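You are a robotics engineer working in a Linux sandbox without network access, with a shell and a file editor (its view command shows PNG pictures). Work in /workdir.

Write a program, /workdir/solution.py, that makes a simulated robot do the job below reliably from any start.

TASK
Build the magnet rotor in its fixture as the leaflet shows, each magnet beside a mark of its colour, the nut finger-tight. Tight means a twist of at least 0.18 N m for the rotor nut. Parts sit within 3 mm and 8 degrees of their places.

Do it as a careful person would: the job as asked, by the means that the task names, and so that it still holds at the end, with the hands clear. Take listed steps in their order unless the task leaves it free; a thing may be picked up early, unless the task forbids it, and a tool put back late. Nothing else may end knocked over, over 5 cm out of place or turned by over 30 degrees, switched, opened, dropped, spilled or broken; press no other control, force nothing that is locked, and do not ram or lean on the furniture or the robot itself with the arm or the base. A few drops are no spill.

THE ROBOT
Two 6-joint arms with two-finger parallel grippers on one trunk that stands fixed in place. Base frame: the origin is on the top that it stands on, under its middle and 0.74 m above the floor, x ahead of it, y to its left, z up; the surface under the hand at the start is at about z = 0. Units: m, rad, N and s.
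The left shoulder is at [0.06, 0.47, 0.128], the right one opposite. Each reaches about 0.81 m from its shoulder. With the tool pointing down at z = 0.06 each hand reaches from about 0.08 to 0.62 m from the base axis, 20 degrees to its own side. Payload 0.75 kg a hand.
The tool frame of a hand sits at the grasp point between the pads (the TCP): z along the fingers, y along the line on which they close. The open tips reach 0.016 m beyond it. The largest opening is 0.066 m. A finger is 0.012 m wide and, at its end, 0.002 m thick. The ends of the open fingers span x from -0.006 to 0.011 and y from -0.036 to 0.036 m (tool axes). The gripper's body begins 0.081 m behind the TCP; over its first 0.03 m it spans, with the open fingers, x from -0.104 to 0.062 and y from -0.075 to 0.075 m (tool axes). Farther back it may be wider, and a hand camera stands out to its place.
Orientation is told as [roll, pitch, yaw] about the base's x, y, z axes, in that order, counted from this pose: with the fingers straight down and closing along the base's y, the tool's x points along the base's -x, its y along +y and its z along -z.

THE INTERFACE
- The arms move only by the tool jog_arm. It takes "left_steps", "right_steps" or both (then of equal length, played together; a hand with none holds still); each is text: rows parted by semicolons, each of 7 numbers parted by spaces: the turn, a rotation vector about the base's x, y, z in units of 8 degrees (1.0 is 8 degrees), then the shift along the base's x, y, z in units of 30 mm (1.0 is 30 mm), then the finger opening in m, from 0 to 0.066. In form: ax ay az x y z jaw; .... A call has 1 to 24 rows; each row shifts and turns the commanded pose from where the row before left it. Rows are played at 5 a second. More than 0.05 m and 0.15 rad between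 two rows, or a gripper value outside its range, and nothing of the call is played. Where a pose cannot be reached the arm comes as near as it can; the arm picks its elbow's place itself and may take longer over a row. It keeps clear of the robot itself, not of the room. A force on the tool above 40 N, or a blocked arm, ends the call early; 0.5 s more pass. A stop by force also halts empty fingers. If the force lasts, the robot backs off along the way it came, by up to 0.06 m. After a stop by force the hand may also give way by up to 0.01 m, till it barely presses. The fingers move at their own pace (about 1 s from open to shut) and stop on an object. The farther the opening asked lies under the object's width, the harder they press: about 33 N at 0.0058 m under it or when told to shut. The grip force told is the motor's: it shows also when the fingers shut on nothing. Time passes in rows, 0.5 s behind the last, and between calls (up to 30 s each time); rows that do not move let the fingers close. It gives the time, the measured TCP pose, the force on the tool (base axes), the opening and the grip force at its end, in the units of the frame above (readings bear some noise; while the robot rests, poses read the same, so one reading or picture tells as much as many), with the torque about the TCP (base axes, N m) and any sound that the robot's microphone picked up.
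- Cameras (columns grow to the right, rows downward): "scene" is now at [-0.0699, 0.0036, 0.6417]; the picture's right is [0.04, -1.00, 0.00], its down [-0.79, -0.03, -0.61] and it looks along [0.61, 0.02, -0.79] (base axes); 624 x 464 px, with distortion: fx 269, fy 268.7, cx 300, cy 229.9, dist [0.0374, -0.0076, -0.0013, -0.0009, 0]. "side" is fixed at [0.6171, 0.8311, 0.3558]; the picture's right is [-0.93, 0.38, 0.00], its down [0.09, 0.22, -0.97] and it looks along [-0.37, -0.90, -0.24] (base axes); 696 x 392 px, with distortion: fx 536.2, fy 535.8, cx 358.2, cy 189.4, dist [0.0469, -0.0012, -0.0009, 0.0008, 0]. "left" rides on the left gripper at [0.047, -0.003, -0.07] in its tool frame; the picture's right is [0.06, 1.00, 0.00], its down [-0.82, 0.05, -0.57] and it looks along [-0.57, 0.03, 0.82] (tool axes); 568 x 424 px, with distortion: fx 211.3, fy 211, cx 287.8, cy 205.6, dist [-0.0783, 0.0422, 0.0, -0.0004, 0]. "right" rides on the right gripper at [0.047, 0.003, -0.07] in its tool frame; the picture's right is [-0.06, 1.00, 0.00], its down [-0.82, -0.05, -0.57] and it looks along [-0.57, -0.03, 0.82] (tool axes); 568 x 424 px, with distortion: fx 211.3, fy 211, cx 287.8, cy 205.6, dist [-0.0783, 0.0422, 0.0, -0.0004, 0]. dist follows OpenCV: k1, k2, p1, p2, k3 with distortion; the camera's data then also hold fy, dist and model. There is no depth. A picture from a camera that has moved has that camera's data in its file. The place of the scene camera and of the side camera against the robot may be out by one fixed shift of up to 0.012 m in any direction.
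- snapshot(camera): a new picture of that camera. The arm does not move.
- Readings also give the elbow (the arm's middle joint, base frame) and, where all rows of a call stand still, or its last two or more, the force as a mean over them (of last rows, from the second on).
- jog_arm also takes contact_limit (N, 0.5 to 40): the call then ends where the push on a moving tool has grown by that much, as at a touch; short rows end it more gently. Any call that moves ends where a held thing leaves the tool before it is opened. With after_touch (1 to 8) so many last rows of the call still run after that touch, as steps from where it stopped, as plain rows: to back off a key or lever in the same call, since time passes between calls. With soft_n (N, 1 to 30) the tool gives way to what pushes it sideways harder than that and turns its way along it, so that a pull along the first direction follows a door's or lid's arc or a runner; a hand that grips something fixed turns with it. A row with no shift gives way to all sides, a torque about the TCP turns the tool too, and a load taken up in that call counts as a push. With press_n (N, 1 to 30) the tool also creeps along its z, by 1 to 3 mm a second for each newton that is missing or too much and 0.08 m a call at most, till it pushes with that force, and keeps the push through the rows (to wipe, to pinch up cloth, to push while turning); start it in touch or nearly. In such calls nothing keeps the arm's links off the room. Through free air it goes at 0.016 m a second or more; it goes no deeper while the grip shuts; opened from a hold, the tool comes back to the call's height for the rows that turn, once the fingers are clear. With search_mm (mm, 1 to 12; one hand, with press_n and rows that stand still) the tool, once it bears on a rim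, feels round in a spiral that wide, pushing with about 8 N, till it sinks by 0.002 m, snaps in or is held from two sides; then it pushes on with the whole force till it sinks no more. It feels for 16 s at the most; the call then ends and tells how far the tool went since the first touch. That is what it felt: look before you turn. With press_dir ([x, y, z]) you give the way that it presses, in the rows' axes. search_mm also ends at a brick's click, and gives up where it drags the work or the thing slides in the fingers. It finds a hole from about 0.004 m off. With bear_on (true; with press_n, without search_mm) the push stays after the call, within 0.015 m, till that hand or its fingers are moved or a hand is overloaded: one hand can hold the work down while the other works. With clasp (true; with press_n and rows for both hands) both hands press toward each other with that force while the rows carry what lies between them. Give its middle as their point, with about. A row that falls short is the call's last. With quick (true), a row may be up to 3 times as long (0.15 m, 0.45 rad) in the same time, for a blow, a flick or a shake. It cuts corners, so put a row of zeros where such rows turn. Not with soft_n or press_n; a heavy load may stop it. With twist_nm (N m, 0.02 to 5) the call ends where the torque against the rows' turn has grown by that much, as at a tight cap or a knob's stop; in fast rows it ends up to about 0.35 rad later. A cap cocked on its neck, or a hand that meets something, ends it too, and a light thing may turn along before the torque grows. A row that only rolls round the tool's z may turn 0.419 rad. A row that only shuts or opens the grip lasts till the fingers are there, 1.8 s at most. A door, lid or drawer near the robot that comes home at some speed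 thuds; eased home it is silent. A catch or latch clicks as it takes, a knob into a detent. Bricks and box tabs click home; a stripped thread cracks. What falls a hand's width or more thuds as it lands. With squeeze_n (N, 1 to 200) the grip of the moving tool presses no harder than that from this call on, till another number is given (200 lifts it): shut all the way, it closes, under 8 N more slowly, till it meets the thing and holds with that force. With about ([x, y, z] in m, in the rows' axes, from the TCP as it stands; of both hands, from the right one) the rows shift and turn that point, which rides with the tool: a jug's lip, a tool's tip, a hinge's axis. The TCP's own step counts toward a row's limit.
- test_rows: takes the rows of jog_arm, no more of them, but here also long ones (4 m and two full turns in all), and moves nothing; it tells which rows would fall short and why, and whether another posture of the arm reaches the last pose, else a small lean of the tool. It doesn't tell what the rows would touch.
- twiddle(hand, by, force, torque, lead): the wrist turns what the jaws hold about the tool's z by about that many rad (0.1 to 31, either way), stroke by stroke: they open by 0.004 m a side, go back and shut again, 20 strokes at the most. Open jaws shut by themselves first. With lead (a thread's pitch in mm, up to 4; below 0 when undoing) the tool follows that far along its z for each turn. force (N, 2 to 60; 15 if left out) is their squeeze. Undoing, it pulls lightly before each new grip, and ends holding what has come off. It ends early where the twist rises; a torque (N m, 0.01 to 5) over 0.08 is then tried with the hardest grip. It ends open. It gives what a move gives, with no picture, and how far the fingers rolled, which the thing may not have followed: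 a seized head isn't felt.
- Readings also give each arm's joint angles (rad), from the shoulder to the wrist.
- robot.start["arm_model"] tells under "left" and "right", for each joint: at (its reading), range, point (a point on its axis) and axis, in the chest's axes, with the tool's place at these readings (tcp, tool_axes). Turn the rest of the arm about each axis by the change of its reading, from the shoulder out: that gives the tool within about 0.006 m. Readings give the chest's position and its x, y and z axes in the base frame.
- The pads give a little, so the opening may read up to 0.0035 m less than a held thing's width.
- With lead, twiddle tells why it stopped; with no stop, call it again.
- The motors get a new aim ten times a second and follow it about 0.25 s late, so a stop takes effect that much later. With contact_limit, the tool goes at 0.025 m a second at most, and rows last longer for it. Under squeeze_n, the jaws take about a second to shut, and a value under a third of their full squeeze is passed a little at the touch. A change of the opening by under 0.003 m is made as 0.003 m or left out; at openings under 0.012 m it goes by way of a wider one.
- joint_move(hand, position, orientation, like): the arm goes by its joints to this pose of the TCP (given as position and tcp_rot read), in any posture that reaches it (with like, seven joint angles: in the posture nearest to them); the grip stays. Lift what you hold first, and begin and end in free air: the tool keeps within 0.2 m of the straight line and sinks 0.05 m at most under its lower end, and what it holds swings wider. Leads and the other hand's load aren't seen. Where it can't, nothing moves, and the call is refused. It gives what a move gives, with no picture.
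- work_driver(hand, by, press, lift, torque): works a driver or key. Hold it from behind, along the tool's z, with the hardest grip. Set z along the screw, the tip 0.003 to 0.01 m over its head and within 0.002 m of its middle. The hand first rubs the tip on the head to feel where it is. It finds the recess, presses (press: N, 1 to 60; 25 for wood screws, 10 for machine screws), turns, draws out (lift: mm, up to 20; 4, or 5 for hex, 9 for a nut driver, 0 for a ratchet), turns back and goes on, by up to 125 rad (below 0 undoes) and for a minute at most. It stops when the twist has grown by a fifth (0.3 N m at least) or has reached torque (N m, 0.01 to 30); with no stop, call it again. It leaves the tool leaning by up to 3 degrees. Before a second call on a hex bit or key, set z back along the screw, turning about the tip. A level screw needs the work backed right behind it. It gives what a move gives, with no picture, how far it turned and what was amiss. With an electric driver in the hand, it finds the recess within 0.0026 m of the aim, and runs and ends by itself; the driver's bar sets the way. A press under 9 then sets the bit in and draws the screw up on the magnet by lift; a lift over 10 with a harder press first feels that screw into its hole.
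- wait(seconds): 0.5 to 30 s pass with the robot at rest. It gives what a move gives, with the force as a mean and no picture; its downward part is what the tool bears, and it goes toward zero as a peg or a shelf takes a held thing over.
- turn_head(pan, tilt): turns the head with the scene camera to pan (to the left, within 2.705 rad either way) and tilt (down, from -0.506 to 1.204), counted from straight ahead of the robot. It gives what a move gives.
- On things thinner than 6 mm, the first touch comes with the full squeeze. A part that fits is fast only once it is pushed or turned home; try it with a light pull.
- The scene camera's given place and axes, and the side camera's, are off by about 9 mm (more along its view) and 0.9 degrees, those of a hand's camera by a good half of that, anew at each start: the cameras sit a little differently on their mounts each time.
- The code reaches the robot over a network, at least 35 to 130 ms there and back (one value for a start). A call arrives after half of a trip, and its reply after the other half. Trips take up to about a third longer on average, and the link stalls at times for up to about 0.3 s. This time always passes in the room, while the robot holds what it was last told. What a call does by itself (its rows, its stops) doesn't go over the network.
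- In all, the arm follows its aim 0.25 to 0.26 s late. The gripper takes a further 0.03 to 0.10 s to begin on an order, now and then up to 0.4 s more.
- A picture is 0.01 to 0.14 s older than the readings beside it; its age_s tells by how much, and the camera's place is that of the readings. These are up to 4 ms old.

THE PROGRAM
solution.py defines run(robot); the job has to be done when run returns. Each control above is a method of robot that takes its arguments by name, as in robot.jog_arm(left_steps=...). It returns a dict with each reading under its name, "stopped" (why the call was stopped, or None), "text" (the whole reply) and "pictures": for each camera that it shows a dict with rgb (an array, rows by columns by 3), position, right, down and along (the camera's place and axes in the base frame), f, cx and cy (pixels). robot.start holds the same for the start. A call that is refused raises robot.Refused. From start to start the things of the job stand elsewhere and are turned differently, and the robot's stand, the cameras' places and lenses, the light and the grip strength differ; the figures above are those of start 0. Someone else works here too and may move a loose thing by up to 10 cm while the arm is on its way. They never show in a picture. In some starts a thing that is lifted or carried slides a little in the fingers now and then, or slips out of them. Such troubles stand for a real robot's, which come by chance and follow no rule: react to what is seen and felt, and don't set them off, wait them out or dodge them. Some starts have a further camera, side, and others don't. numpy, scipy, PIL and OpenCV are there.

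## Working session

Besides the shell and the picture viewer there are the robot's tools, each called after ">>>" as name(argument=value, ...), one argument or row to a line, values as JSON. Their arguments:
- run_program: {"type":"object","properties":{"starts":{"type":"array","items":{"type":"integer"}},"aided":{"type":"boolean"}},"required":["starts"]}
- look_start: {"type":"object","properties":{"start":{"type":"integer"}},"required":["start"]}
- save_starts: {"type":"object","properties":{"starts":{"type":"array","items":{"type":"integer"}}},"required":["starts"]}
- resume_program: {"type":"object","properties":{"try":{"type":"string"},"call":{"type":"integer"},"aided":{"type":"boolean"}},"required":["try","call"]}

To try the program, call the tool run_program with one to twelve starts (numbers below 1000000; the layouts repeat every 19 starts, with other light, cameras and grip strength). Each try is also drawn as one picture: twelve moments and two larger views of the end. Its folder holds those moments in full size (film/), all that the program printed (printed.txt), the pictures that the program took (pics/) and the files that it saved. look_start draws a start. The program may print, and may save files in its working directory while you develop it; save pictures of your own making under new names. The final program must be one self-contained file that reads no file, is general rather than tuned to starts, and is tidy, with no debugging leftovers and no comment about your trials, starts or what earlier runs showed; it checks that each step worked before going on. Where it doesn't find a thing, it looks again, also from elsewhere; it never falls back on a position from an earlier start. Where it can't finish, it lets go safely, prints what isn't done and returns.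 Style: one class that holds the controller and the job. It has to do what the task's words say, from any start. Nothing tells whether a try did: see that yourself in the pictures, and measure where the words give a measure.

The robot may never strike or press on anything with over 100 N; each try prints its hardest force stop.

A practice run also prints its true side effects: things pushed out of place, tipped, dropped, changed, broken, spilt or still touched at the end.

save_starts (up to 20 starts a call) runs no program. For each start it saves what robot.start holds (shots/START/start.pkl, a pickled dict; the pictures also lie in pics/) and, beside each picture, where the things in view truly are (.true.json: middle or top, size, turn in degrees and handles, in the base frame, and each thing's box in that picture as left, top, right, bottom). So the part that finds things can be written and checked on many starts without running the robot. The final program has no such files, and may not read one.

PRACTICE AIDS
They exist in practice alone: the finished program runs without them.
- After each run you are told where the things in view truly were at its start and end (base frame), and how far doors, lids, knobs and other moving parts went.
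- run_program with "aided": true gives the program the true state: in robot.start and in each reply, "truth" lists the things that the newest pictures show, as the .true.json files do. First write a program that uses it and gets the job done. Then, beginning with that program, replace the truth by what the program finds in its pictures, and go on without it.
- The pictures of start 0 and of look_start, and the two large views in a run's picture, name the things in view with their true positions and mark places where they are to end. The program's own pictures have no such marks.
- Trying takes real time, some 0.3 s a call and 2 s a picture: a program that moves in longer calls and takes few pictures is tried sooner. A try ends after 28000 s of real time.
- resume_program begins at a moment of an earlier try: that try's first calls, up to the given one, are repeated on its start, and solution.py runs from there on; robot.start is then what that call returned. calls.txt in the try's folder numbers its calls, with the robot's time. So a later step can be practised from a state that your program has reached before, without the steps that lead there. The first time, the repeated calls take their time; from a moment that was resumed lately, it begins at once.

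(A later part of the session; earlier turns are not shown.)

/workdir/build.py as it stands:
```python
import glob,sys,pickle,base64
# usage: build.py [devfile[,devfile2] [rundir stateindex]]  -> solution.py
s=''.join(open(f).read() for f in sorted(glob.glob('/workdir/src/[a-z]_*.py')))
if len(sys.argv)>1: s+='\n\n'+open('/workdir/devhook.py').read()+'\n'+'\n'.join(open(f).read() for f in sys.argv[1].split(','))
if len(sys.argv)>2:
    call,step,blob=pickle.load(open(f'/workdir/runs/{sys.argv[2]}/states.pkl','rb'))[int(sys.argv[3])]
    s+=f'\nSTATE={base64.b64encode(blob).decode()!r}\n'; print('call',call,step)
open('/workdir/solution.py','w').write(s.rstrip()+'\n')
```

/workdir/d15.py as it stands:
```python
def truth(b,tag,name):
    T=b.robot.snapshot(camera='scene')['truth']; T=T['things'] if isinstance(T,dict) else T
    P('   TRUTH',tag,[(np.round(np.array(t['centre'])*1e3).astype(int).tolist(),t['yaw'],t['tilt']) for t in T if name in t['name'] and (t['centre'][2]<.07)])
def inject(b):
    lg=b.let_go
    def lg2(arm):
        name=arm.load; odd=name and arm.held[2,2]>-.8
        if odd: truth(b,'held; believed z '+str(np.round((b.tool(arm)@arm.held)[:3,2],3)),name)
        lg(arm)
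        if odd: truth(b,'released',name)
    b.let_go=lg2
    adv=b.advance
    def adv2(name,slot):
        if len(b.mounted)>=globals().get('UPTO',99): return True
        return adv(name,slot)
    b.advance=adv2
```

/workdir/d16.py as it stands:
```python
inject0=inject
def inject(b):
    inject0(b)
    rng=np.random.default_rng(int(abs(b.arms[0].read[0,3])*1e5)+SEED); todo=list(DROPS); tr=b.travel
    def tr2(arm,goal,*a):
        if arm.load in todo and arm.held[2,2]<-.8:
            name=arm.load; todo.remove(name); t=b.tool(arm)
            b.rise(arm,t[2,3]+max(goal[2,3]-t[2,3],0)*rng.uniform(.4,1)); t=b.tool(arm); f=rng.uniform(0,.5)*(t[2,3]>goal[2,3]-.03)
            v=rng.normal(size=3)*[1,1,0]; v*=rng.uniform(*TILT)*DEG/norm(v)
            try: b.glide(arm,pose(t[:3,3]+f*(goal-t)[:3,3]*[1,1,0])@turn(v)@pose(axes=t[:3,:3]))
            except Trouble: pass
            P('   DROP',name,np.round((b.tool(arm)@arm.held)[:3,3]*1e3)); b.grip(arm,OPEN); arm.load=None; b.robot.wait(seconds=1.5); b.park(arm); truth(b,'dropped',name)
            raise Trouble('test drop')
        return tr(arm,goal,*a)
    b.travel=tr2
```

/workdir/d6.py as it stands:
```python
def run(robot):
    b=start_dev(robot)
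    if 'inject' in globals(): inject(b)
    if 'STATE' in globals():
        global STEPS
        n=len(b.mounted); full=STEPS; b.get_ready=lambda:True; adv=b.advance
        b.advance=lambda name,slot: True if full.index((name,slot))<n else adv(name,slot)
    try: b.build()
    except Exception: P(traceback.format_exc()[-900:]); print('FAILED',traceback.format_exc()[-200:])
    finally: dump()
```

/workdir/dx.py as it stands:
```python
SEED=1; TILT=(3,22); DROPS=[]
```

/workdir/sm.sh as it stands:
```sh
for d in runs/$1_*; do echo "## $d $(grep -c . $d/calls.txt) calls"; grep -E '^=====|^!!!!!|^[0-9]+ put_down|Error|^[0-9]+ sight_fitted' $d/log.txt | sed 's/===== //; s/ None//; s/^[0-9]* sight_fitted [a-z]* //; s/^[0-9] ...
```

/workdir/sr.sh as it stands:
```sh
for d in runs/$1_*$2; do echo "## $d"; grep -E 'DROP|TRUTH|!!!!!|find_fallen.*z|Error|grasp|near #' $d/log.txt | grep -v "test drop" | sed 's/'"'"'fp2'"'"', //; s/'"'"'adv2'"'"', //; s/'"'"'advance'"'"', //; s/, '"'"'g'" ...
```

```bash
cd /workdir && sh sm.sh 053 | cut -c1-700; for d in runs/053_start1{08,10,12,18}; do echo $d; grep YAW $d/log.txt | sed 's/YAW //; s/back //' | tr '\n' ';' | cut -c1-900; echo; done
```

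```text
## runs/053_start108 831 calls
shaft [0] h-0.6;core [2] h-1.5;red 1 [4] h2.0;red 3 [6] h2.0;red 5 [8] h0.0;blue 0 [10] h-2.0;blue 2 [12] h-2.0;blue 4 [14] h2.0;ring [16] h-4.2;nut [18] h9.5 h8.5 h7.5 h4.7 h3.9 h3.0 h2.1 h1.3 h1.4;

## runs/053_start109 1028 calls
shaft [0] h-1.2;core [2] h-0.9;red 1 [4];put_down h4.0;red 3 [6];put_down h2.0;red 5 [8];put_down h2.0;blue 0 [10];put_down h0.0;blue 2 [12];put_down h4.0;blue 4 [14];put_down h2.0;ring [16];put_down h-1.4;nut [18] h10.3 h8.6 h7.5 h6.3 h5.1 h3.8 h2.1 h1.1 h2.0;

## runs/053_start110 897 calls
shaft [0] h0.3;core [2] h-1.2;red 1 [4] h2.0;red 3 [6] h2.0;red 5 [8] h2.0;blue 0 [10] h2.0;blue 2 [12] h-2.0;blue 4 [14] h0.0;ring [16] h-1.4;nut [18];put_down;!!!!! the nut is no longer where it was [fetch, pick_loose];nut [19] h10.8 h10.4 h9.3 h8.7 h7.8 h6.6 h6.5 h4.9 h4.6 h3.6 h2.8 h1.8 h1.4;nut [20] h1.1;

## runs/053_start111 944 calls
shaft [0];!!!!! the right arm row 7: the held thing left the tool [mount, travel, rise];shaft [1];shaft [2] h-0.4;core [3];put_down h-0.8;red 1 [5] h2.0;red 3 [7] h0.0;red 5 [9] h0.0;blue 0 [11] h-2.0;blue 2 [13] h0.0;blue 4 [15] h0.0;ring [17];put_down;!!!!! the right arm row 4: the held thing left the tool [mount, travel, rise];ring [18];ring [19] h-1.4;nut [20];!!!!! the nut is no longer where it was [fetch, pick_loose];nut [21] h10.1 h8.7 h8.0 h5.9 h4.7 h3.5 h2.2 h1.3;nut [22] h0.2;

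## runs/053_start112 756 calls
shaft [0] h-0.4;core [2] h-0.5;red 1 [4] h2.0;red 3 [6] h2.0;red 5 [8] h2.0;blue 0 [10] h-2.0;blue 2 [12] h2.0;blue 4 [14] h-2.0;ring [16] h-1.8;nut [18] h10.7 h9.4 h8.4 h7.0 h6.0 h4.1 h2.3 h0.9 h2.4;

## runs/053_start113 812 calls
shaft [0] h-0.1;core [2] h-1.4;red 1 [4];put_down h0.0;red 3 [6] h2.0;red 5 [8] h2.0;blue 0 [10] h0.0;blue 2 [12] h0.0;blue 4 [14] h0.0;ring [16] h-2.3;nut [18];put_down h10.3 h8.5 h7.0 h5.9 h4.7 h3.5 h2.0 h1.2 h1.3;

## runs/053_start114 840 calls
shaft [0] h-1.7;core [2];put_down h-1.8;red 1 [4] h2.0;red 3 [6] h2.0;red 5 [8];put_down h2.0;blue 0 [10] h0.0;blue 2 [12] h0.0;blue 4 [14] h0.0;ring [16];put_down h-2.0;nut [18] h10.2 h8.9 h7.9 h5.7 h4.3 h3.3 h2.1 h1.2 h2.3;

## runs/053_start115 812 calls
shaft [0] h-0.2;core [2] h-1.0;red 1 [4];put_down h2.0;red 3 [6] h2.0;red 5 [8] h2.0;blue 0 [10] h2.0;blue 2 [12] h-2.0;blue 4 [14] h-2.0;ring [16] h-1.5;nut [18] h9.6 h8.0 h7.2 h6.1 h4.8 h3.8 h2.5 h1.1 h1.3;

## runs/053_start116 813 calls
shaft [0] h-1.5;core [2] h-1.2;red 1 [4] h2.0;red 3 [6] h0.0;red 5 [8] h2.0;blue 0 [10] h0.0;blue 2 [12] h-2.0;blue 4 [14] h2.0;ring [16] h-2.4;nut [18] h9.9 h9.4 h8.6 h8.4 h7.4 h6.5 h6.0 h5.0 h4.4 h3.6 h2.7 h2.0 h1.3 h1.1;

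## runs/053_start117 1027 calls
shaft [0] h-0.9;core [2] h-1.2;red 1 [4] h0.0;red 3 [6];put_down h0.0;red 5 [8];put_down h0.0;blue 0 [10] h0.0;blue 2 [12];put_down h-2.0;blue 4 [14];put_down h-2.0;ring [16] h-2.0;nut [18];put_down h8.9 h8.8 h7.4 h6.1 h5.3 h4.1 h2.9 h1.3 h2.3;

## runs/053_start118 911 calls
shaft [0];put_down h-0.9;core [2];put_down h-0.9;red 1 [4] h2.0;red 3 [6] h2.0;red 5 [8] h2.0;blue 0 [10] h2.0;blue 2 [12] h-2.0;blue 4 [14] h2.0;ring [16];put_down h-1.9;nut [18] h10.6 h9.1 h8.4 h7.2 h5.3 h4.7 h2.9 h1.6 h2.2;

## runs/053_start119 783 calls
shaft [0] h-1.3;core [2] h-1.1;red 1 [4] h0.0;red 3 [6] h2.0;red 5 [8] h0.0;blue 0 [10] h-2.0;blue 2 [12] h0.0;blue 4 [14] h0.0;ring [16] h-0.9;nut [18] h10.7 h8.7 h6.6 h5.7 h5.0 h2.5 h2.0 h0.6 h1.7;

runs/053_start108
before [-89.0, -89.0, 80.0] -0.02 -4.0 23.0;tight [-95.0, -95.0, 52.0] 0.48 -33.6 23.2;[-95.0, -95.0, 52.0] 0.35 -33.4 23.2;[-95.0, -95.0, 52.0] 0.31 -33.5 23.2;[-95.0, -94.0, 52.0] 0.19 -33.7 23.2;[-94.0, -94.0, 52.0] 0.08 -34.0 23.2;[-94.0, -94.0, 53.0] -0.02 -34.7 23.2;[-94.0, -93.0, 53.0] -0.05 -35.1 23.2;[-93.0, -92.0, 54.0] -0.09 -36.3 23.2;[-92.0, -92.0, 55.0] -0.09 -37.1 23.2;[-91.0, -91.0, 56.0] -0.05 -38.2 23.2;[-90.0, -90.0, 56.0] -0.08 -38.5 23.2;[-90.0, -89.0, 57.0] -0.09 -39.6 23.2;end [-90.0, -89.0, 57.0];

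runs/053_start110
before [-91.0, -91.0, -141.0] -0.11 -0.9 23.0;tight [-95.0, -96.0, -167.0] 0.43 -95.6 23.0;[-95.0, -96.0, -167.0] 0.34 -95.5 23.0;[-95.0, -96.0, -167.0] 0.19 -95.5 23.0;[-95.0, -95.0, -167.0] 0.13 -95.8 23.0;[-94.0, -95.0, -166.0] 0.03 -95.9 23.0;[-94.0, -95.0, -166.0] -0.08 -96.3 23.0;[-93.0, -94.0, -165.0] -0.08 -97.2 23.0;[-92.0, -93.0, -164.0] -0.12 -98.1 23.0;[-92.0, -92.0, -163.0] -0.1 -99.0 23.0;[-91.0, -92.0, -163.0] -0.07 -99.9 23.0;[-90.0, -91.0, -162.0] -0.13 -100.9 23.0;end [-89.0, -90.0, -161.0];

runs/053_start112
before [-90.0, -90.0, 79.0] -0.02 -3.7 23.2;tight [-94.0, -94.0, 53.0] 0.43 -35.4 23.2;[-94.0, -95.0, 53.0] 0.29 -35.2 23.2;[-94.0, -94.0, 53.0] 0.19 -35.3 23.2;[-94.0, -94.0, 53.0] 0.13 -35.6 23.2;[-94.0, -94.0, 54.0] 0.03 -36.2 23.2;[-93.0, -94.0, 54.0] -0.03 -37.0 23.2;[-93.0, -93.0, 54.0] -0.09 -37.6 23.2;[-92.0, -93.0, 55.0] -0.05 -38.4 23.2;[-92.0, -92.0, 55.0] -0.05 -38.9 23.2;[-91.0, -91.0, 56.0] 0.01 -40.3 23.2;[-90.0, -91.0, 57.0] -0.02 -41.1 23.2;end [-90.0, -91.0, 57.0];

runs/053_start118
before [-90.0, -91.0, -60.0] 0.0 -1.2 23.1;tight [-95.0, -96.0, -86.0] 0.43 -32.5 23.1;[-95.0, -96.0, -86.0] 0.31 -32.4 23.1;[-95.0, -96.0, -86.0] 0.17 -32.5 23.1;[-94.0, -96.0, -86.0] 0.12 -32.7 23.1;[-94.0, -95.0, -86.0] 0.0 -33.2 23.1;[-94.0, -95.0, -85.0] -0.01 -33.9 23.1;[-94.0, -95.0, -85.0] -0.05 -34.6 23.1;[-93.0, -95.0, -85.0] -0.05 -35.2 23.1;[-93.0, -94.0, -84.0] -0.04 -36.0 23.1;[-92.0, -93.0, -83.0] -0.04 -37.4 23.1;[-91.0, -92.0, -83.0] -0.05 -37.8 23.1;end [-91.0, -92.0, -83.0];
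```

```bash
cd /workdir && cp -r src src_ctx10c && echo "SEED=2; TILT=(3,22); DROPS=['shaft','core','red','blue','ring','nut']" > dx.py && python build.py d6.py,d15.py,d16.py,dx.py
```

```text
(no output)
```

>>> run_program(
  starts=[120,121,122,123,124,125],
  aided=true,
)

```text
start 120: the program ran to its end; ended at 871 s after 234 calls; force stops 0; side effects: none; picture: runs/054_start120/film.png
truly, at the start (base frame, m): collared shaft middle [0.404, 0.146, 0.06], turned 32.0 degrees; rotor core middle [0.417, -0.032, 0.02], turned -18.0 degrees; red magnet middle [0.249, -0.166, 0.026], turned -90.0 degrees; blue magnet middle [0.301, -0.166, 0.026], turned -90.0 degrees; red magnet middle [0.249, -0.21, 0.026], turned -90.0 degrees; blue magnet middle [0.301, -0.21, 0.026], turned -90.0 degrees; red magnet middle [0.249, -0.254, 0.026], turned -90.0 degrees; blue magnet middle [0.301, -0.254, 0.026], turned -90.0 degrees; balance ring middle [0.359, 0.395, 0.005], turned 118.0 degrees; rotor nut middle [0.48, -0.234, 0.006], turned -174.0 degrees; leaflet middle [0.621, 0.08, 0.133], turned -92.0 degrees
truly, at the end (base frame, m): collared shaft middle [0.49, 0.04, 0.023], turned 154.0 degrees; rotor core middle [0.417, -0.032, 0.02], turned -18.0 degrees; red magnet middle [0.249, -0.166, 0.026], turned -90.0 degrees; blue magnet middle [0.301, -0.166, 0.026], turned -90.0 degrees; red magnet middle [0.249, -0.21, 0.026], turned -90.0 degrees; blue magnet middle [0.301, -0.21, 0.026], turned -90.0 degrees; red magnet middle [0.249, -0.254, 0.026], turned -90.0 degrees; blue magnet middle [0.301, -0.254, 0.026], turned -90.0 degrees; balance ring middle [0.359, 0.395, 0.005], turned 118.0 degrees; rotor nut middle [0.48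, -0.234, 0.006], turned -174.0 degrees
Trouble: test drop
Trouble: the shaft is not where it seemed to be
Trouble: the fallen shaft cannot be stood up
Trouble: the fallen shaft cannot be stood up
Trouble: the fallen shaft cannot be stood up
Trouble: the fallen shaft cannot be stood up
Trouble: the fallen shaft cannot be stood up
Trouble: the fallen shaft cannot be stood up
Trouble: the fallen shaft cannot be stood up
Trouble: the fallen shaft cannot be stood up
Trouble: the fallen shaft cannot be stood up
Trouble: the shaft is no longer where it was
Trouble: the fallen shaft cannot be stood up
Trouble: the fallen shaft cannot be stood up
Trouble: the fallen shaft cannot be stood up
Trouble: the shaft is not where it seemed to be
Not done: fitting the shaft, core, red magnet, red magnet, red magnet, blue magnet, blue magnet, blue magnet, ring, nut.

start 121: the program ran to its end; ended at 767 s after 204 calls; force stops 0; side effects: none; picture: runs/054_start121/film.png
truly, at the start (base frame, m): collared shaft middle [0.25, 0.407, 0.06], turned 19.0 degrees; rotor core middle [0.36, 0.188, 0.02], turned -138.0 degrees; red magnet middle [0.149, -0.116, 0.026], turned -90.0 degrees; blue magnet middle [0.201, -0.116, 0.026], turned -90.0 degrees; red magnet middle [0.149, -0.16, 0.026], turned -90.0 degrees; blue magnet middle [0.201, -0.16, 0.026], turned -90.0 degrees; red magnet middle [0.149, -0.204, 0.026], turned -90.0 degrees; blue magnet middle [0.201, -0.204, 0.026], turned -90.0 degrees; balance ring middle [0.336, -0.066, 0.005], turned 119.0 degrees; rotor nut middle [0.266, -0.226, 0.006], turned 118.0 degrees; leaflet middle [0.565, 0.099, 0.133], turned -93.0 degrees
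truly, at the end (base frame, m): collared shaft middle [0.456, 0.283, 0.023], turned -13.0 degrees; rotor core middle [0.361, 0.186, 0.02], turned -140.0 degrees; red magnet middle [0.149, -0.116, 0.026], turned -90.0 degrees; blue magnet middle [0.201, -0.116, 0.026], turned -90.0 degrees; red magnet middle [0.149, -0.16, 0.026], turned -90.0 degrees; blue magnet middle [0.201, -0.16, 0.026], turned -90.0 degrees; red magnet middle [0.149, -0.204, 0.026], turned -90.0 degrees; blue magnet middle [0.201, -0.204, 0.026], turned -90.0 degrees; balance ring middle [0.336, -0.066, 0.005], turned 119.0 degrees; rotor nut middle [0.266, -0.226, 0.006], turned 118.0 degrees
Trouble: test drop
Trouble: the fallen shaft cannot be stood up
Trouble: the fallen shaft cannot be stood up
Trouble: the fallen shaft cannot be stood up
Trouble: the fallen shaft cannot be stood up
Trouble: the fallen shaft cannot be stood up
Trouble: the fallen shaft cannot be stood up
Trouble: the fallen shaft cannot be stood up
Trouble: the fallen shaft cannot be stood up
Trouble: the fallen shaft cannot be stood up
Trouble: the fallen shaft cannot be stood up
Trouble: the fallen shaft cannot be stood up
Trouble: the fallen shaft cannot be stood up
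Trouble: the fallen shaft cannot be stood up
Trouble: the fallen shaft cannot be stood up
Trouble: the fallen shaft cannot be stood up
Not done: fitting the shaft, core, red magnet, red magnet, red magnet, blue magnet, blue magnet, blue magnet, ring, nut.

start 122: the program ran to its end; ended at 3252 s after 1970 calls; force stops 0; side effects: none; picture: runs/054_start122/film.png
truly, at the start (base frame, m): collared shaft middle [0.439, 0.186, 0.06], turned 159.0 degrees; rotor core middle [0.516, 0.294, 0.02], turned -58.0 degrees; red magnet middle [0.299, -0.116, 0.026], turned -90.0 degrees; blue magnet middle [0.351, -0.116, 0.026], turned -90.0 degrees; red magnet middle [0.299, -0.16, 0.026], turned -90.0 degrees; blue magnet middle [0.351, -0.16, 0.026], turned -90.0 degrees; red magnet middle [0.299, -0.204, 0.026], turned -90.0 degrees; blue magnet middle [0.351, -0.204, 0.026], turned -90.0 degrees; balance ring middle [0.141, 0.152, 0.005], turned 32.0 degrees; rotor nut middle [0.416, -0.176, 0.006], turned -136.0 degrees; leaflet middle [0.657, -0.004, 0.133], turned -76.0 degrees
truly, at the end (base frame, m): collared shaft middle [0.36, 0.05, 0.07], turned -90.0 degrees; rotor core middle [0.36, 0.05, 0.078], turned -90.0 degrees; red magnet middle [0.371, 0.068, 0.078], turned -120.0 degrees; blue magnet middle [0.35, 0.031, 0.078], turned 60.0 degrees; red magnet middle [0.339, 0.05, 0.078], turned 180.0 degrees; blue magnet middle [0.381, 0.049, 0.078], turned -180.0 degrees; red magnet middle [0.37, 0.032, 0.078], turned -59.0 degrees; blue magnet middle [0.349, 0.068, 0.078], turned -60.0 degrees; balance ring middle [0.36, 0.05, 0.103], turned 35.0 degrees; rotor nut middle [0.347, -0.026, 0.012], turned -40.0 degrees
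Trouble: test drop
Trouble: test drop
Trouble: test drop
Trouble: the fingers did not close on the red
Trouble: the fingers did not close on the red
Trouble: the fingers did not close on the red
Trouble: the fingers did not close on the red
Trouble: the red cannot be held so that it can be mounted
Trouble: the left arm was stopped: stopped in row 6 (left hand): the held thing left the tool; the commanded pose is now the measured one
Trouble: the fingers did not close on the red
Trouble: test drop
Trouble: the left arm was stopped: stopped in row 5 (left hand): the held thing left the tool; the commanded pose is now the measured one
Trouble: the fingers did not close on the blue
Trouble: the fingers did not close on the blue
Trouble: the fingers did not close on the blue
Trouble: the fingers did not close on the blue
Trouble: test drop
Trouble: the ring is no longer where it was
Trouble: test drop
Trouble: the nut is not where it seemed to be
Trouble: the nut is not where it seemed to be
Trouble: the nut is not where it seemed to be
Trouble: the nut is not where it seemed to be
Trouble: the nut is not where it seemed to be
Trouble: the nut is not where it seemed to be
Trouble: the nut is not where it seemed to be
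Trouble: the nut is not where it seemed to be
Trouble: the nut is not where it seemed to be
Trouble: the nut is not where it seemed to be
Trouble: the nut is not where it seemed to be
Trouble: the nut is not where it seemed to be
Trouble: the nut is no longer where it was
Trouble: the nut is not where it seemed to be
Trouble: the nut is not where it seemed to be
Not done: fitting the nut.

start 123: the program ran to its end; ended at 1915 s after 1164 calls; force stops 0; side effects: none; picture: runs/054_start123/film.png
truly, at the start (base frame, m): collared shaft middle [0.143, -0.018, 0.06], turned 71.0 degrees; rotor core middle [0.353, 0.277, 0.02], turned 13.0 degrees; red magnet middle [0.249, -0.166, 0.026], turned -90.0 degrees; blue magnet middle [0.301, -0.166, 0.026], turned -90.0 degrees; red magnet middle [0.249, -0.21, 0.026], turned -90.0 degrees; blue magnet middle [0.301, -0.21, 0.026], turned -90.0 degrees; red magnet middle [0.249, -0.254, 0.026], turned -90.0 degrees; blue magnet middle [0.301, -0.254, 0.026], turned -90.0 degrees; balance ring middle [0.255, 0.277, 0.005], turned -28.0 degrees; rotor nut middle [0.302, -0.081, 0.006], turned -151.0 degrees; leaflet middle [0.565, 0.035, 0.133], turned -85.0 degrees
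truly, at the end (base frame, m): collared shaft middle [0.31, 0.0, 0.07], turned -90.0 degrees; rotor core middle [0.31, 0.0, 0.078], turned -90.0 degrees; red magnet middle [0.32, 0.018, 0.078], turned 60.0 degrees; blue magnet middle [0.39, -0.154, 0.003], turned 6.0 degrees; red magnet middle [0.289, 0.0, 0.078], turned 0.0 degrees; blue magnet middle [0.301, -0.21, 0.026], turned -90.0 degrees; red magnet middle [0.32, -0.019, 0.078], turned -60.0 degrees; blue magnet middle [0.301, -0.254, 0.026], turned -90.0 degrees; balance ring middle [0.255, 0.277, 0.005], turned -28.0 degrees; rotor nut middle [0.302, -0.081, 0.006], turned -151.0 degrees
Trouble: test drop
Trouble: the fallen shaft is no longer where it was
Trouble: test drop
Trouble: test drop
Trouble: test drop
Trouble: the fingers did not close on the blue
Trouble: the fingers did not close on the blue
Trouble: the fingers did not close on the blue
Trouble: the fingers did not close on the blue
Trouble: the fingers did not close on the blue
Trouble: the fingers did not close on the blue
Trouble: the fingers did not close on the blue
Trouble: the fingers did not close on the blue
Trouble: the fingers did not close on the blue
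Trouble: the fingers did not close on the blue
Trouble: the fingers did not close on the blue
Trouble: the fingers did not close on the blue
Trouble: the fingers did not close on the blue
Trouble: the fingers did not close on the blue
Trouble: the fingers did not close on the blue
Not done: fitting the blue magnet, blue magnet, blue magnet, ring, nut.

start 124: the program ran to its end; ended at 1534 s after 1114 calls; force stops 0; side effects: none; picture: runs/054_start124/film.png
truly, at the start (base frame, m): collared shaft middle [0.186, -0.147, 0.06], turned 101.0 degrees; rotor core middle [0.101, -0.136, 0.02], turned -180.0 degrees; red magnet middle [0.149, -0.216, 0.026], turned -90.0 degrees; blue magnet middle [0.201, -0.216, 0.026], turned -90.0 degrees; red magnet middle [0.149, -0.26, 0.026], turned -90.0 degrees; blue magnet middle [0.201, -0.26, 0.026], turned -90.0 degrees; red magnet middle [0.149, -0.304, 0.026], turned -90.0 degrees; blue magnet middle [0.201, -0.304, 0.026], turned -90.0 degrees; balance ring middle [0.197, 0.239, 0.005], turned 26.0 degrees; rotor nut middle [0.275, -0.173, 0.006], turned 105.0 degrees; leaflet middle [0.47, -0.142, 0.133], turned -81.0 degrees
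truly, at the end (base frame, m): collared shaft middle [0.21, -0.05, 0.07], turned -91.0 degrees; rotor core middle [0.21, -0.05, 0.078], turned -91.0 degrees; red magnet middle [0.221, -0.032, 0.078], turned -121.0 degrees; blue magnet middle [0.231, -0.051, 0.078], turned -1.0 degrees; red magnet middle [0.19, -0.05, 0.078], turned -1.0 degrees; blue magnet middle [0.2, -0.032, 0.078], turned -61.0 degrees; red magnet middle [0.22, -0.069, 0.078], turned -60.0 degrees; blue magnet middle [0.2, -0.068, 0.078], turned 59.0 degrees; balance ring middle [0.21, -0.051, 0.103], turned -135.0 degrees; rotor nut middle [0.21, -0.05, 0.112], turned -85.0 degrees; leaflet middle [0.494, -0.133, 0.133], turned -76.0 degrees
Trouble: test drop
Trouble: the shaft is no longer where it was
Trouble: test drop
Trouble: test drop
Trouble: test drop
Trouble: test drop
Trouble: test drop
The rotor is built and its nut is tight.

start 125: the program ran to its end; ended at 1970 s after 1305 calls; force stops 0; side effects: none; picture: runs/054_start125/film.png
truly, at the start (base frame, m): collared shaft middle [0.436, 0.146, 0.06], turned -105.0 degrees; rotor core middle [0.376, -0.007, 0.02], turned 120.0 degrees; red magnet middle [0.199, -0.216, 0.026], turned -90.0 degrees; blue magnet middle [0.251, -0.216, 0.026], turned -90.0 degrees; red magnet middle [0.199, -0.26, 0.026], turned -90.0 degrees; blue magnet middle [0.251, -0.26, 0.026], turned -90.0 degrees; red magnet middle [0.199, -0.304, 0.026], turned -90.0 degrees; blue magnet middle [0.251, -0.304, 0.026], turned -90.0 degrees; balance ring middle [0.222, 0.046, 0.005], turned 9.0 degrees; rotor nut middle [0.418, -0.216, 0.006], turned 137.0 degrees; leaflet middle [0.598, -0.065, 0.133], turned -91.0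 degrees
truly, at the end (base frame, m): collared shaft middle [0.26, -0.05, 0.07], turned -90.0 degrees; rotor core middle [0.26, -0.05, 0.078], turned 89.0 degrees; red magnet middle [0.271, -0.032, 0.078], turned -121.0 degrees; blue magnet middle [0.282, -0.05, 0.078], turned 179.0 degrees; red magnet middle [0.239, -0.05, 0.078], turned 0.0 degrees; blue magnet middle [0.25, -0.032, 0.078], turned -60.0 degrees; red magnet middle [0.27, -0.069, 0.078], turned -60.0 degrees; blue magnet middle [0.25, -0.068, 0.078], turned 59.0 degrees; balance ring middle [0.26, -0.05, 0.103], turned -51.0 degrees; rotor nut middle [0.26, -0.05, 0.113], turned 99.0 degrees
Trouble: test drop
Trouble: test drop
Trouble: the core is no longer where it was
Trouble: test drop
Trouble: test drop
Trouble: test drop
Trouble: test drop
The rotor is built and its nut is tight.
```

```bash
cd /workdir && sh sr.sh 054 "" 1300
```

```text
## runs/054_start120
 DROP shaft [357. 118. 62.];dropped [([490, 40, 23], 154.0, 107)];!!!!! the shaft is not where it seemed to be [fetch, pick_loose];find_fallen #23 shaft [461. 90. 38.] z[ 0.47 -0.84 -0.29] y[ 0.87 0.49 -0. ];!!!!! the fallen shaft cannot be stood up [fetch, pick_loose, rs2, rescue];find_fallen #25 shaft [460. 90. 38.] z[ 0.47 -0.84 -0.29] y[0.88 0.47 0.04];!!!!! the fallen shaft cannot be stood up [fetch, pick_loose, rs2, rescue];find_fallen #27 shaft [461. 89. 38.] z[ 0.46 -0.83 -0.3 ] y[0.88 0.47 0.04];!!!!! the fallen shaft cannot be stood up [fetch, pick_loose, rs2, rescue];find_fallen #29 shaft [461. 90. 38.] z[ 0.46 -0.84 -0.29] y[0.88 0.47 0.04];!!!!! the fallen shaft cannot be stood up [fetch, pick_loose, rs2, rescue];find_fallen #31 shaft [459. 90. 39.] z[ 0.48 -0.83 -0.28] y[ 0.87 0.5 -0. ];!!!!! the fallen shaft cannot be stood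 up [fetch, pick_loose, rs2, rescue];find_fallen #33 shaft [461. 90. 38.] z[ 0.46 -0.84 -0.29] y[0.88 0.47 0.04];!!!!! the fallen shaft cannot be stood up [fetch, pick_loose, rs2, rescue];find_fallen #35 shaft [461. 90. 38.] z[ 0.46 -0.84 -0.3 ] y[0.88 0.47 0.04];!!!!! the fallen shaft cannot be stood up [fetch, pick_loose, rs2, rescue];find_fallen #37 shaft [460. 89. 39.] z[ 0.47 -0.84 -0.28] y[ 0.87 0.49 -0. ];!!!!! the fallen shaft cannot be s

Not done: fitting the shaft, core, red magnet, red magnet, red magnet, blue magnet, blue magnet, blue magnet, ring, nut.
## runs/054_start121
 DROP shaft [221. 323. 61.];dropped [([456, 283, 23], -13.0, 107)];find_fallen #16 shaft [469. 338. 36.] z[-0.24 -0.93 -0.29] y[ 0.97 -0.26 0.03];!!!!! the fallen shaft cannot be stood up [fetch, pick_loose, rs2, rescue];find_fallen #18 shaft [472. 341. 28.] z[-0.24 -0.93 -0.29] y[ 0.97 -0.25 -0.02];!!!!! the fallen shaft cannot be stood up [fetch, pick_loose, rs2, rescue];find_fallen #20 shaft [469. 338. 38.] z[-0.25 -0.93 -0.29] y[ 0.97 -0.25 -0.02];!!!!! the fallen shaft cannot be stood up [fetch, pick_loose, rs2, rescue];find_fallen #22 shaft [467. 340. 29.] z[-0.28 -0.93 -0.24] y[ 0.96 -0.29 0.02];!!!!! the fallen shaft cannot be stood up [fetch, pick_loose, rs2, rescue];find_fallen #24 shaft [471. 341. 23.] z[-0.24 -0.94 -0.24] y[ 0.97 -0.26 0.02];!!!!! the fallen shaft cannot be stood up [fetch, pick_loose, rs2, rescue];find_fallen #26 shaft [468. 338. 37.] z[-0.25 -0.92 -0.29] y[ 0.96 -0.27 0.02];!!!!! the fallen shaft cannot be stood up [fetch, pick_loose, rs2, rescue];find_fallen #28 shaft [471. 340. 32.] z[-0.24 -0.93 -0.29] y[ 0.97 -0.25 -0.02];!!!!! the fallen shaft cannot be stood up [fetch, pick_loose, rs2, rescue];find_fallen #30 shaft [469. 339. 38.] z[-0.25 -0.92 -0.29]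 y[ 0.96 -0.26 0.02];!!!!! the fallen shaft cannot be stood up [fetch, pick_loose, rs2, rescue

Not done: fitting the shaft, core, red magnet, red magnet, red magnet, blue magnet, blue magnet, blue magnet, ring, nut.
## runs/054_start122
 DROP shaft [426. 165. 72.];dropped [([431, 168, 60], 166.0, 0)]
 DROP core [513. 298. 72.];dropped [([530, 291, 20], -60.0, 0)]
 DROP red [251. -80. 85.];dropped [([228, -50, 3], 116.0, 90), ];find_fallen #57 red [243. -66. -15.] z[-0.63 0.78 0.01] y[ 0. -0.01 1. ];#58 q0.87 floor -6.7 lean 0;#59 q1.00 floor -6.7 lean 0;!!!!! the fingers did not close on the red [fetch, pick_loose, rs2, rescue, grasp];find_fallen #61 red [244. -64. -14.] z[-0.63 0.78 0.02] y[ 0.01 -0.01 1. ];#62 q0.98 floor -6.0 lean 0;#63 q1.00 floor -6.8 lean 0;!!!!! the fingers did not close on the red [fetch, pick_loose, rs2, rescue, grasp];find_fallen #65 red [240. -66. -14.] z[-0.6 0.8 0.01] y[ 0. -0.01 1. ];#66 q0.98 floor -7.1 lean 0;#67 q1.00 floor -7.2 lean 0;!!!!! the fingers did not close on the red [fetch, pick_loose, rs2, rescue, grasp];find_fallen #69 red [244. -66. -17.] z[-0.54 0.84 -0.03] y[-0. 0.03 1. ];#70 q0.90 floor -8.6 lean 0;#71 q0.85 floor -6.9 lean 0;!!!!! the fingers did not close on the red [fetch, pick_loose, rs2, rescue, grasp];find_fallen #73 red [242. -64. -12.] z[-0.63 0.78 0.01] y[ 0.01 -0.01 1. ];#74 q0.98 floor -5.1 lean 45;#75 q0.97 floor -4.6 lean 45;grasp w16.8;held; believed z [-0.008 0. 1. ] [([231, 41, 20], -144.0, 4), ];released [([250, 54, 3], -144.0, 90), ];find_fallen #80 red [227. 50. -13.] z[0.84 0.55 0.02] y[-0.02 -0. 1. ];#81 q0.95 floor -5.1 lean 45;#82 q0.97 floor -3.7 lean 45;grasp w16
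 DROP blue [294. -55. 82.];dropped [([346, -59, 9], -87.0, 90), ];find_fallen #224 blue [333. -56. -7.] z[ 1. 0.08 -0.02] y[-0.08 1. 0.02];#225 q0.83 floor -2.8 lean 45;#226 q0.75 floor -2.9 lean 45;grasp w3.8;held; believed z [-0.01 -0.012 1. ] [([190, 3, 20], 49.0, 177)];released [([191, 2, 20], 48.0, 179)];!!!!! the left arm row 5: the held thing left the tool [mount, tr2, travel];find_fallen #236 blue [424. -49. -10.] z[-0.87 0.49 -0.01] y[-0.49 -0.87 0.03];#237 q0.88 floor -6.6 lean 1;#238 q0.90 floor -7.9 lean 0;!!!!! the fingers did not close on the blue [fetch, pick_loose, rs2, rescue, grasp];find_fallen #240 blue [421. -45. -1.] z[-0.88 0.48 -0.02] y[-0.48 -0.87 -0.07];#241 q0.97 floor -8.7 lean 0;#242 q1.00 floor -9.2 lean 0;!!!!! the fingers did not close on the blue [fetch, pick_loose, rs2, rescue, grasp];find_fallen #244 blue [421. -51. -6.] z[-0.86 0.5 0.02] y[-0.5 -0.86 0.1 ];#245 q0.88 floor -8.7 lean 0;#246 q0.92 floor -7.7 lean 0;!!!!! the fingers did not close on the blue [fetch, pick_loose, rs2, rescue, grasp];find_fallen #248 blue [425. -45. -9.] z[-0.89 0.46 -0.01] y[-0.46 -0.89 -0.06];#249 q0.88 floor -29.7 lean 0;#250 q0.87 floor -37.4 lean 0;!!!!! the fingers did not close on the blue [fetch, pick_loose, rs2, rescue, grasp];find_fallen #252 blue [420. -47
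 DROP ring [134. 150. 84.];dropped [([137, 156, 5], 30.0, 0)];!!!!! the ring is no longer where it was [fetch, pick_loose]
 DROP nut [ 348. -112. 72.];dropped [([347, -26, 12], -40.0, 90)];!!!!! the nut is not where it seemed to be [fetch, pick_loose];!!!!! the nut is not where it seemed to be [fetch, pick_loose];!!!!! the nut is not where it seemed to be [fetch, pick_loose];!!!!! the nut is not where it seemed to be [fetch, pick_loose];!!!!! the nut is not where it seemed to be [fetch, pick_loose];!!!!! the nut is not where it seemed to be [fetch, pick_loose];!!!!! the nut is not where it seemed to be [fetch, pick_loose];!!!!! the nut is not where it seemed to be [fetch, pick_loose];!!!!! the nut is not where it seemed to be [fetch, pick_loose];!!!!! the nut is not where it seemed to be [fetch, pick_loose];!!!!! the nut is not where it seemed to be [fetch, pick_loose];!!!!! the nut is not where it seemed to be [fetch, pick_loose];!!!!! the nut is no longer where it was [fetch, pick_loose];!!!!! the nut is not where it seemed to be [fetch, pick_loose];!!!!! the nut is not where it seemed to be [fetch, pick_loose];

Not done: fitting the nut.
## runs/054_start123
 DROP shaft [197. -24. 62.];dropped [([237, 0, 33], 61.0, 63)];find_fallen #18 shaft [312. 2. 32.] z[-0.92 -0.02 -0.4 ] y[ 0.02 -1. 0.01];#19 q0.28 floor -31.9 lean 45;!!!!! the fallen shaft is no longer where it was [fetch, pick_loose, rs2, rescue];find_fallen #21 shaft [265. 10. 42.] z[-0.84 -0.28 -0.47] y[ 0.32 -0.95 -0.01];#22 q0.55 floor -18.3 lean 45;#23 q0.58 floor -17.8 lean 46;grasp w15.8;held; believed z [-0.012 -0.041 0.999] [([170, 0, 60], 27.0, 176)];released [([206, 18, 23], -37.0, 107)];find_fallen #30 shaft [236. 96. 24.] z[-0.72 -0.63 -0.28] y[ 0.66 -0.75 0.01];#31 q0.48 floor -6.5 lean 45;#32 q0.57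 floor -5.6 lean 45;grasp w15.4;held; believed z [-0.009 0.004 1. ] [([171, 1, 60], 77.0, 1)];released [([170, 0, 60], 77.0, 0)]
 DROP core [358. 273. 110.];dropped [([401, 205, 20], 15.0, 0)]
 DROP red [ 222. -119. 80.];dropped [([173, -99, 3], -58.0, 90), ];find_fallen #88 red [ 160. -109. -7.] z[ 0.91 0.4 -0.02] y[0.02 0.01 1. ];#89 q0.95 floor -1.0 lean 45;#90 q0.95 floor 0.3 lean 45;grasp w17.0;held; believed z [-0.008 -0.008 1. ] [([190, 7, 20], 150.0, 2), ];released [([190, 8, 20], 150.0, 0), ]
 DROP blue [ 298. -166. 98.];dropped [([390, -154, 3], 6.0, 90), ];find_fallen #151 blue [ 385. -167. -15.] z[0.79 0.61 0.04] y[-0.02 -0.03 1. ];#152 q1.00 floor -6.9 lean 0;#153 q1.00 floor -6.6 lean 0;!!!!! the fingers did not close on the blue [fetch, pick_loose, rs2, rescue, grasp];find_fallen #155 blue [ 382. -163. -13.] z[0.81 0.59 0. ] y[-0. -0. 1.];#156 q1.00 floor -7.0 lean 0;#157 q1.00 floor -6.6 lean 0;!!!!! the fingers did not close on the blue [fetch, pick_loose, rs2, rescue, grasp];find_fallen #159 blue [ 381. -167. -12.] z[0.79 0.61 0.02] y[-0.02 -0.02 1. ];#160 q1.00 floor -7.0 lean 1;#161 q1.00 floor -7.0 lean 0;!!!!! the fingers did not close on the blue [fetch, pick_loose, rs2, rescue, grasp];find_fallen #163 blue [ 386. -165. -18.] z[0.8 0.6 0.03] y[-0.02 -0.02 1. ];#164 q1.00 floor -6.8 lean 0;#165 q1.00 floor -6.0 lean 0;!!!!! the fingers did not close on the blue [fetch, pick_loose, rs2, rescue, grasp];find_fallen #167 blue [ 381. -164. -14.] z[ 0.82 0.57 -0.01] y[-0. 0.01 1. ];#168 q1.00 floor -6.9 lean 0;#169 q0.98 floor -6.4 lean 0;!!!!! the fingers did not close on the blue [fetch, pick_loose, rs2, rescue, grasp];find_fallen #171 blue [ 384. -168. -16.] z[0.77 0.63 0.11] y[-0.12 -0.03 0.99];#172 q1.00 floor -7.3 lean 0;#173 q1.00 floor -6.6 lean 0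;!!!!!

Not done: fitting the blue magnet, blue magnet, blue magnet, ring, nut.
## runs/054_start124
 DROP shaft [ 177. -117. 59.];dropped [([329, -201, 30], 44.0, 114)];!!!!! the shaft is no longer where it was [fetch, pick_loose, find_key];find_fallen #20 shaft [ 304. -179. 51.] z[ 0.71 -0.6 -0.37] y[ 0.65 0.76 -0. ];#21 q0.77 floor -6.9 lean 0;#22 q0.71 floor -5.7 lean 0;grasp w15.4;held; believed z [ 0.75 -0.561 -0.351] [([345, -337, 23], 48.0, 107)];released [([341, -339, 23], 48.0, 107)];#26 q0.76 floor -9.4 lean 45;#27 q0.72 floor -7.5 lean 45;grasp w15.4;held; believed z [-0.001 0.002 1. ] [([303, -215, 60], -113.0, 1)];released [([303, -214, 60], -113.0, 0)]
 DROP core [ 98. -145. 74.];dropped [([61, -153, 20], 180.0, 0)]
 DROP red [ 170. -143. 96.];dropped [([112, -149, 9], -85.0, 90), ];find_fallen #75 red [ 100. -149. -9.] z[ 1. 0.08 -0. ] y[-0.08 1. -0.06];#76 q0.75 floor 0.9 lean 45;#77 q0.90 floor 1.7 lean 45;grasp w3.9;held; believed z [-0.004 0.003 1. ] [([89, -90, 20], 141.0, 2), ];released [([90, -92, 20], 141.0, 0), ]
 DROP blue [ 209. -180. 93.];dropped [([141, -182, 20], -83.0, 180), ]
 DROP ring [203. 236. 121.];dropped [([193, 240, 5], 26.0, 0)]
 DROP nut [ 311. -191. 92.];dropped [];

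The rotor is built and its nut is tight.
## runs/054_start125
 DROP shaft [358. 103. 70.];dropped [([361, 105, 60], -106.0, 0)]
 DROP core [311. -6. 78.];dropped [];!!!!! the core is no longer where it was [fetch, pick_loose]
 DROP red [ 210. -200. 97.];dropped [([21, -200, 9], -84.0, 90), ];find_fallen #83 red [ 18. -201. 2.] z[0.99 0.12 0. ] y[-0.12 0.99 -0.03];#84 q0.95 floor -0.6 lean 45;#85 q0.90 floor -0.0 lean 45;grasp w4.0;held; believed z [-0. -0.01 1. ] [([147, -57, 20], 134.0, 1), ];released [([146, -60, 20], 134.0, 0), ]
 DROP blue [ 274. -220. 111.];dropped [([344, -211, 3], -149.0, 90), ];find_fallen #146 blue [ 337. -219. -4.] z[0.96 0.28 0.03] y[-0.02 -0.02 1. ];#147 q0.92 floor -2.8 lean 0;#148 q0.95 floor -3.1 lean 0;grasp w16.9;held; believed z [-0.703 -0.711 -0.011] [([124, -57, 3], -113.0, 90), ];released [([123, -61, 3], 146.0, 90), ];#152 q0.87 floor -0.6 lean 45;#153 q0.95 floor -0.5 lean 45;grasp w16.9;held; believed z [-0.002 -0.007 1. ] [([143, -38, 20], -135.0, 1), ];released [([143, -40, 20], -135.0, 0), ]
 DROP ring [233. 38. 111.];dropped [([223, 31, 12], -15.0, 164)]
 DROP nut [ 425. -222. 78.];dropped [([388, -246, 6], 126.0, 0)];

The rotor is built and its nut is tight.
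```

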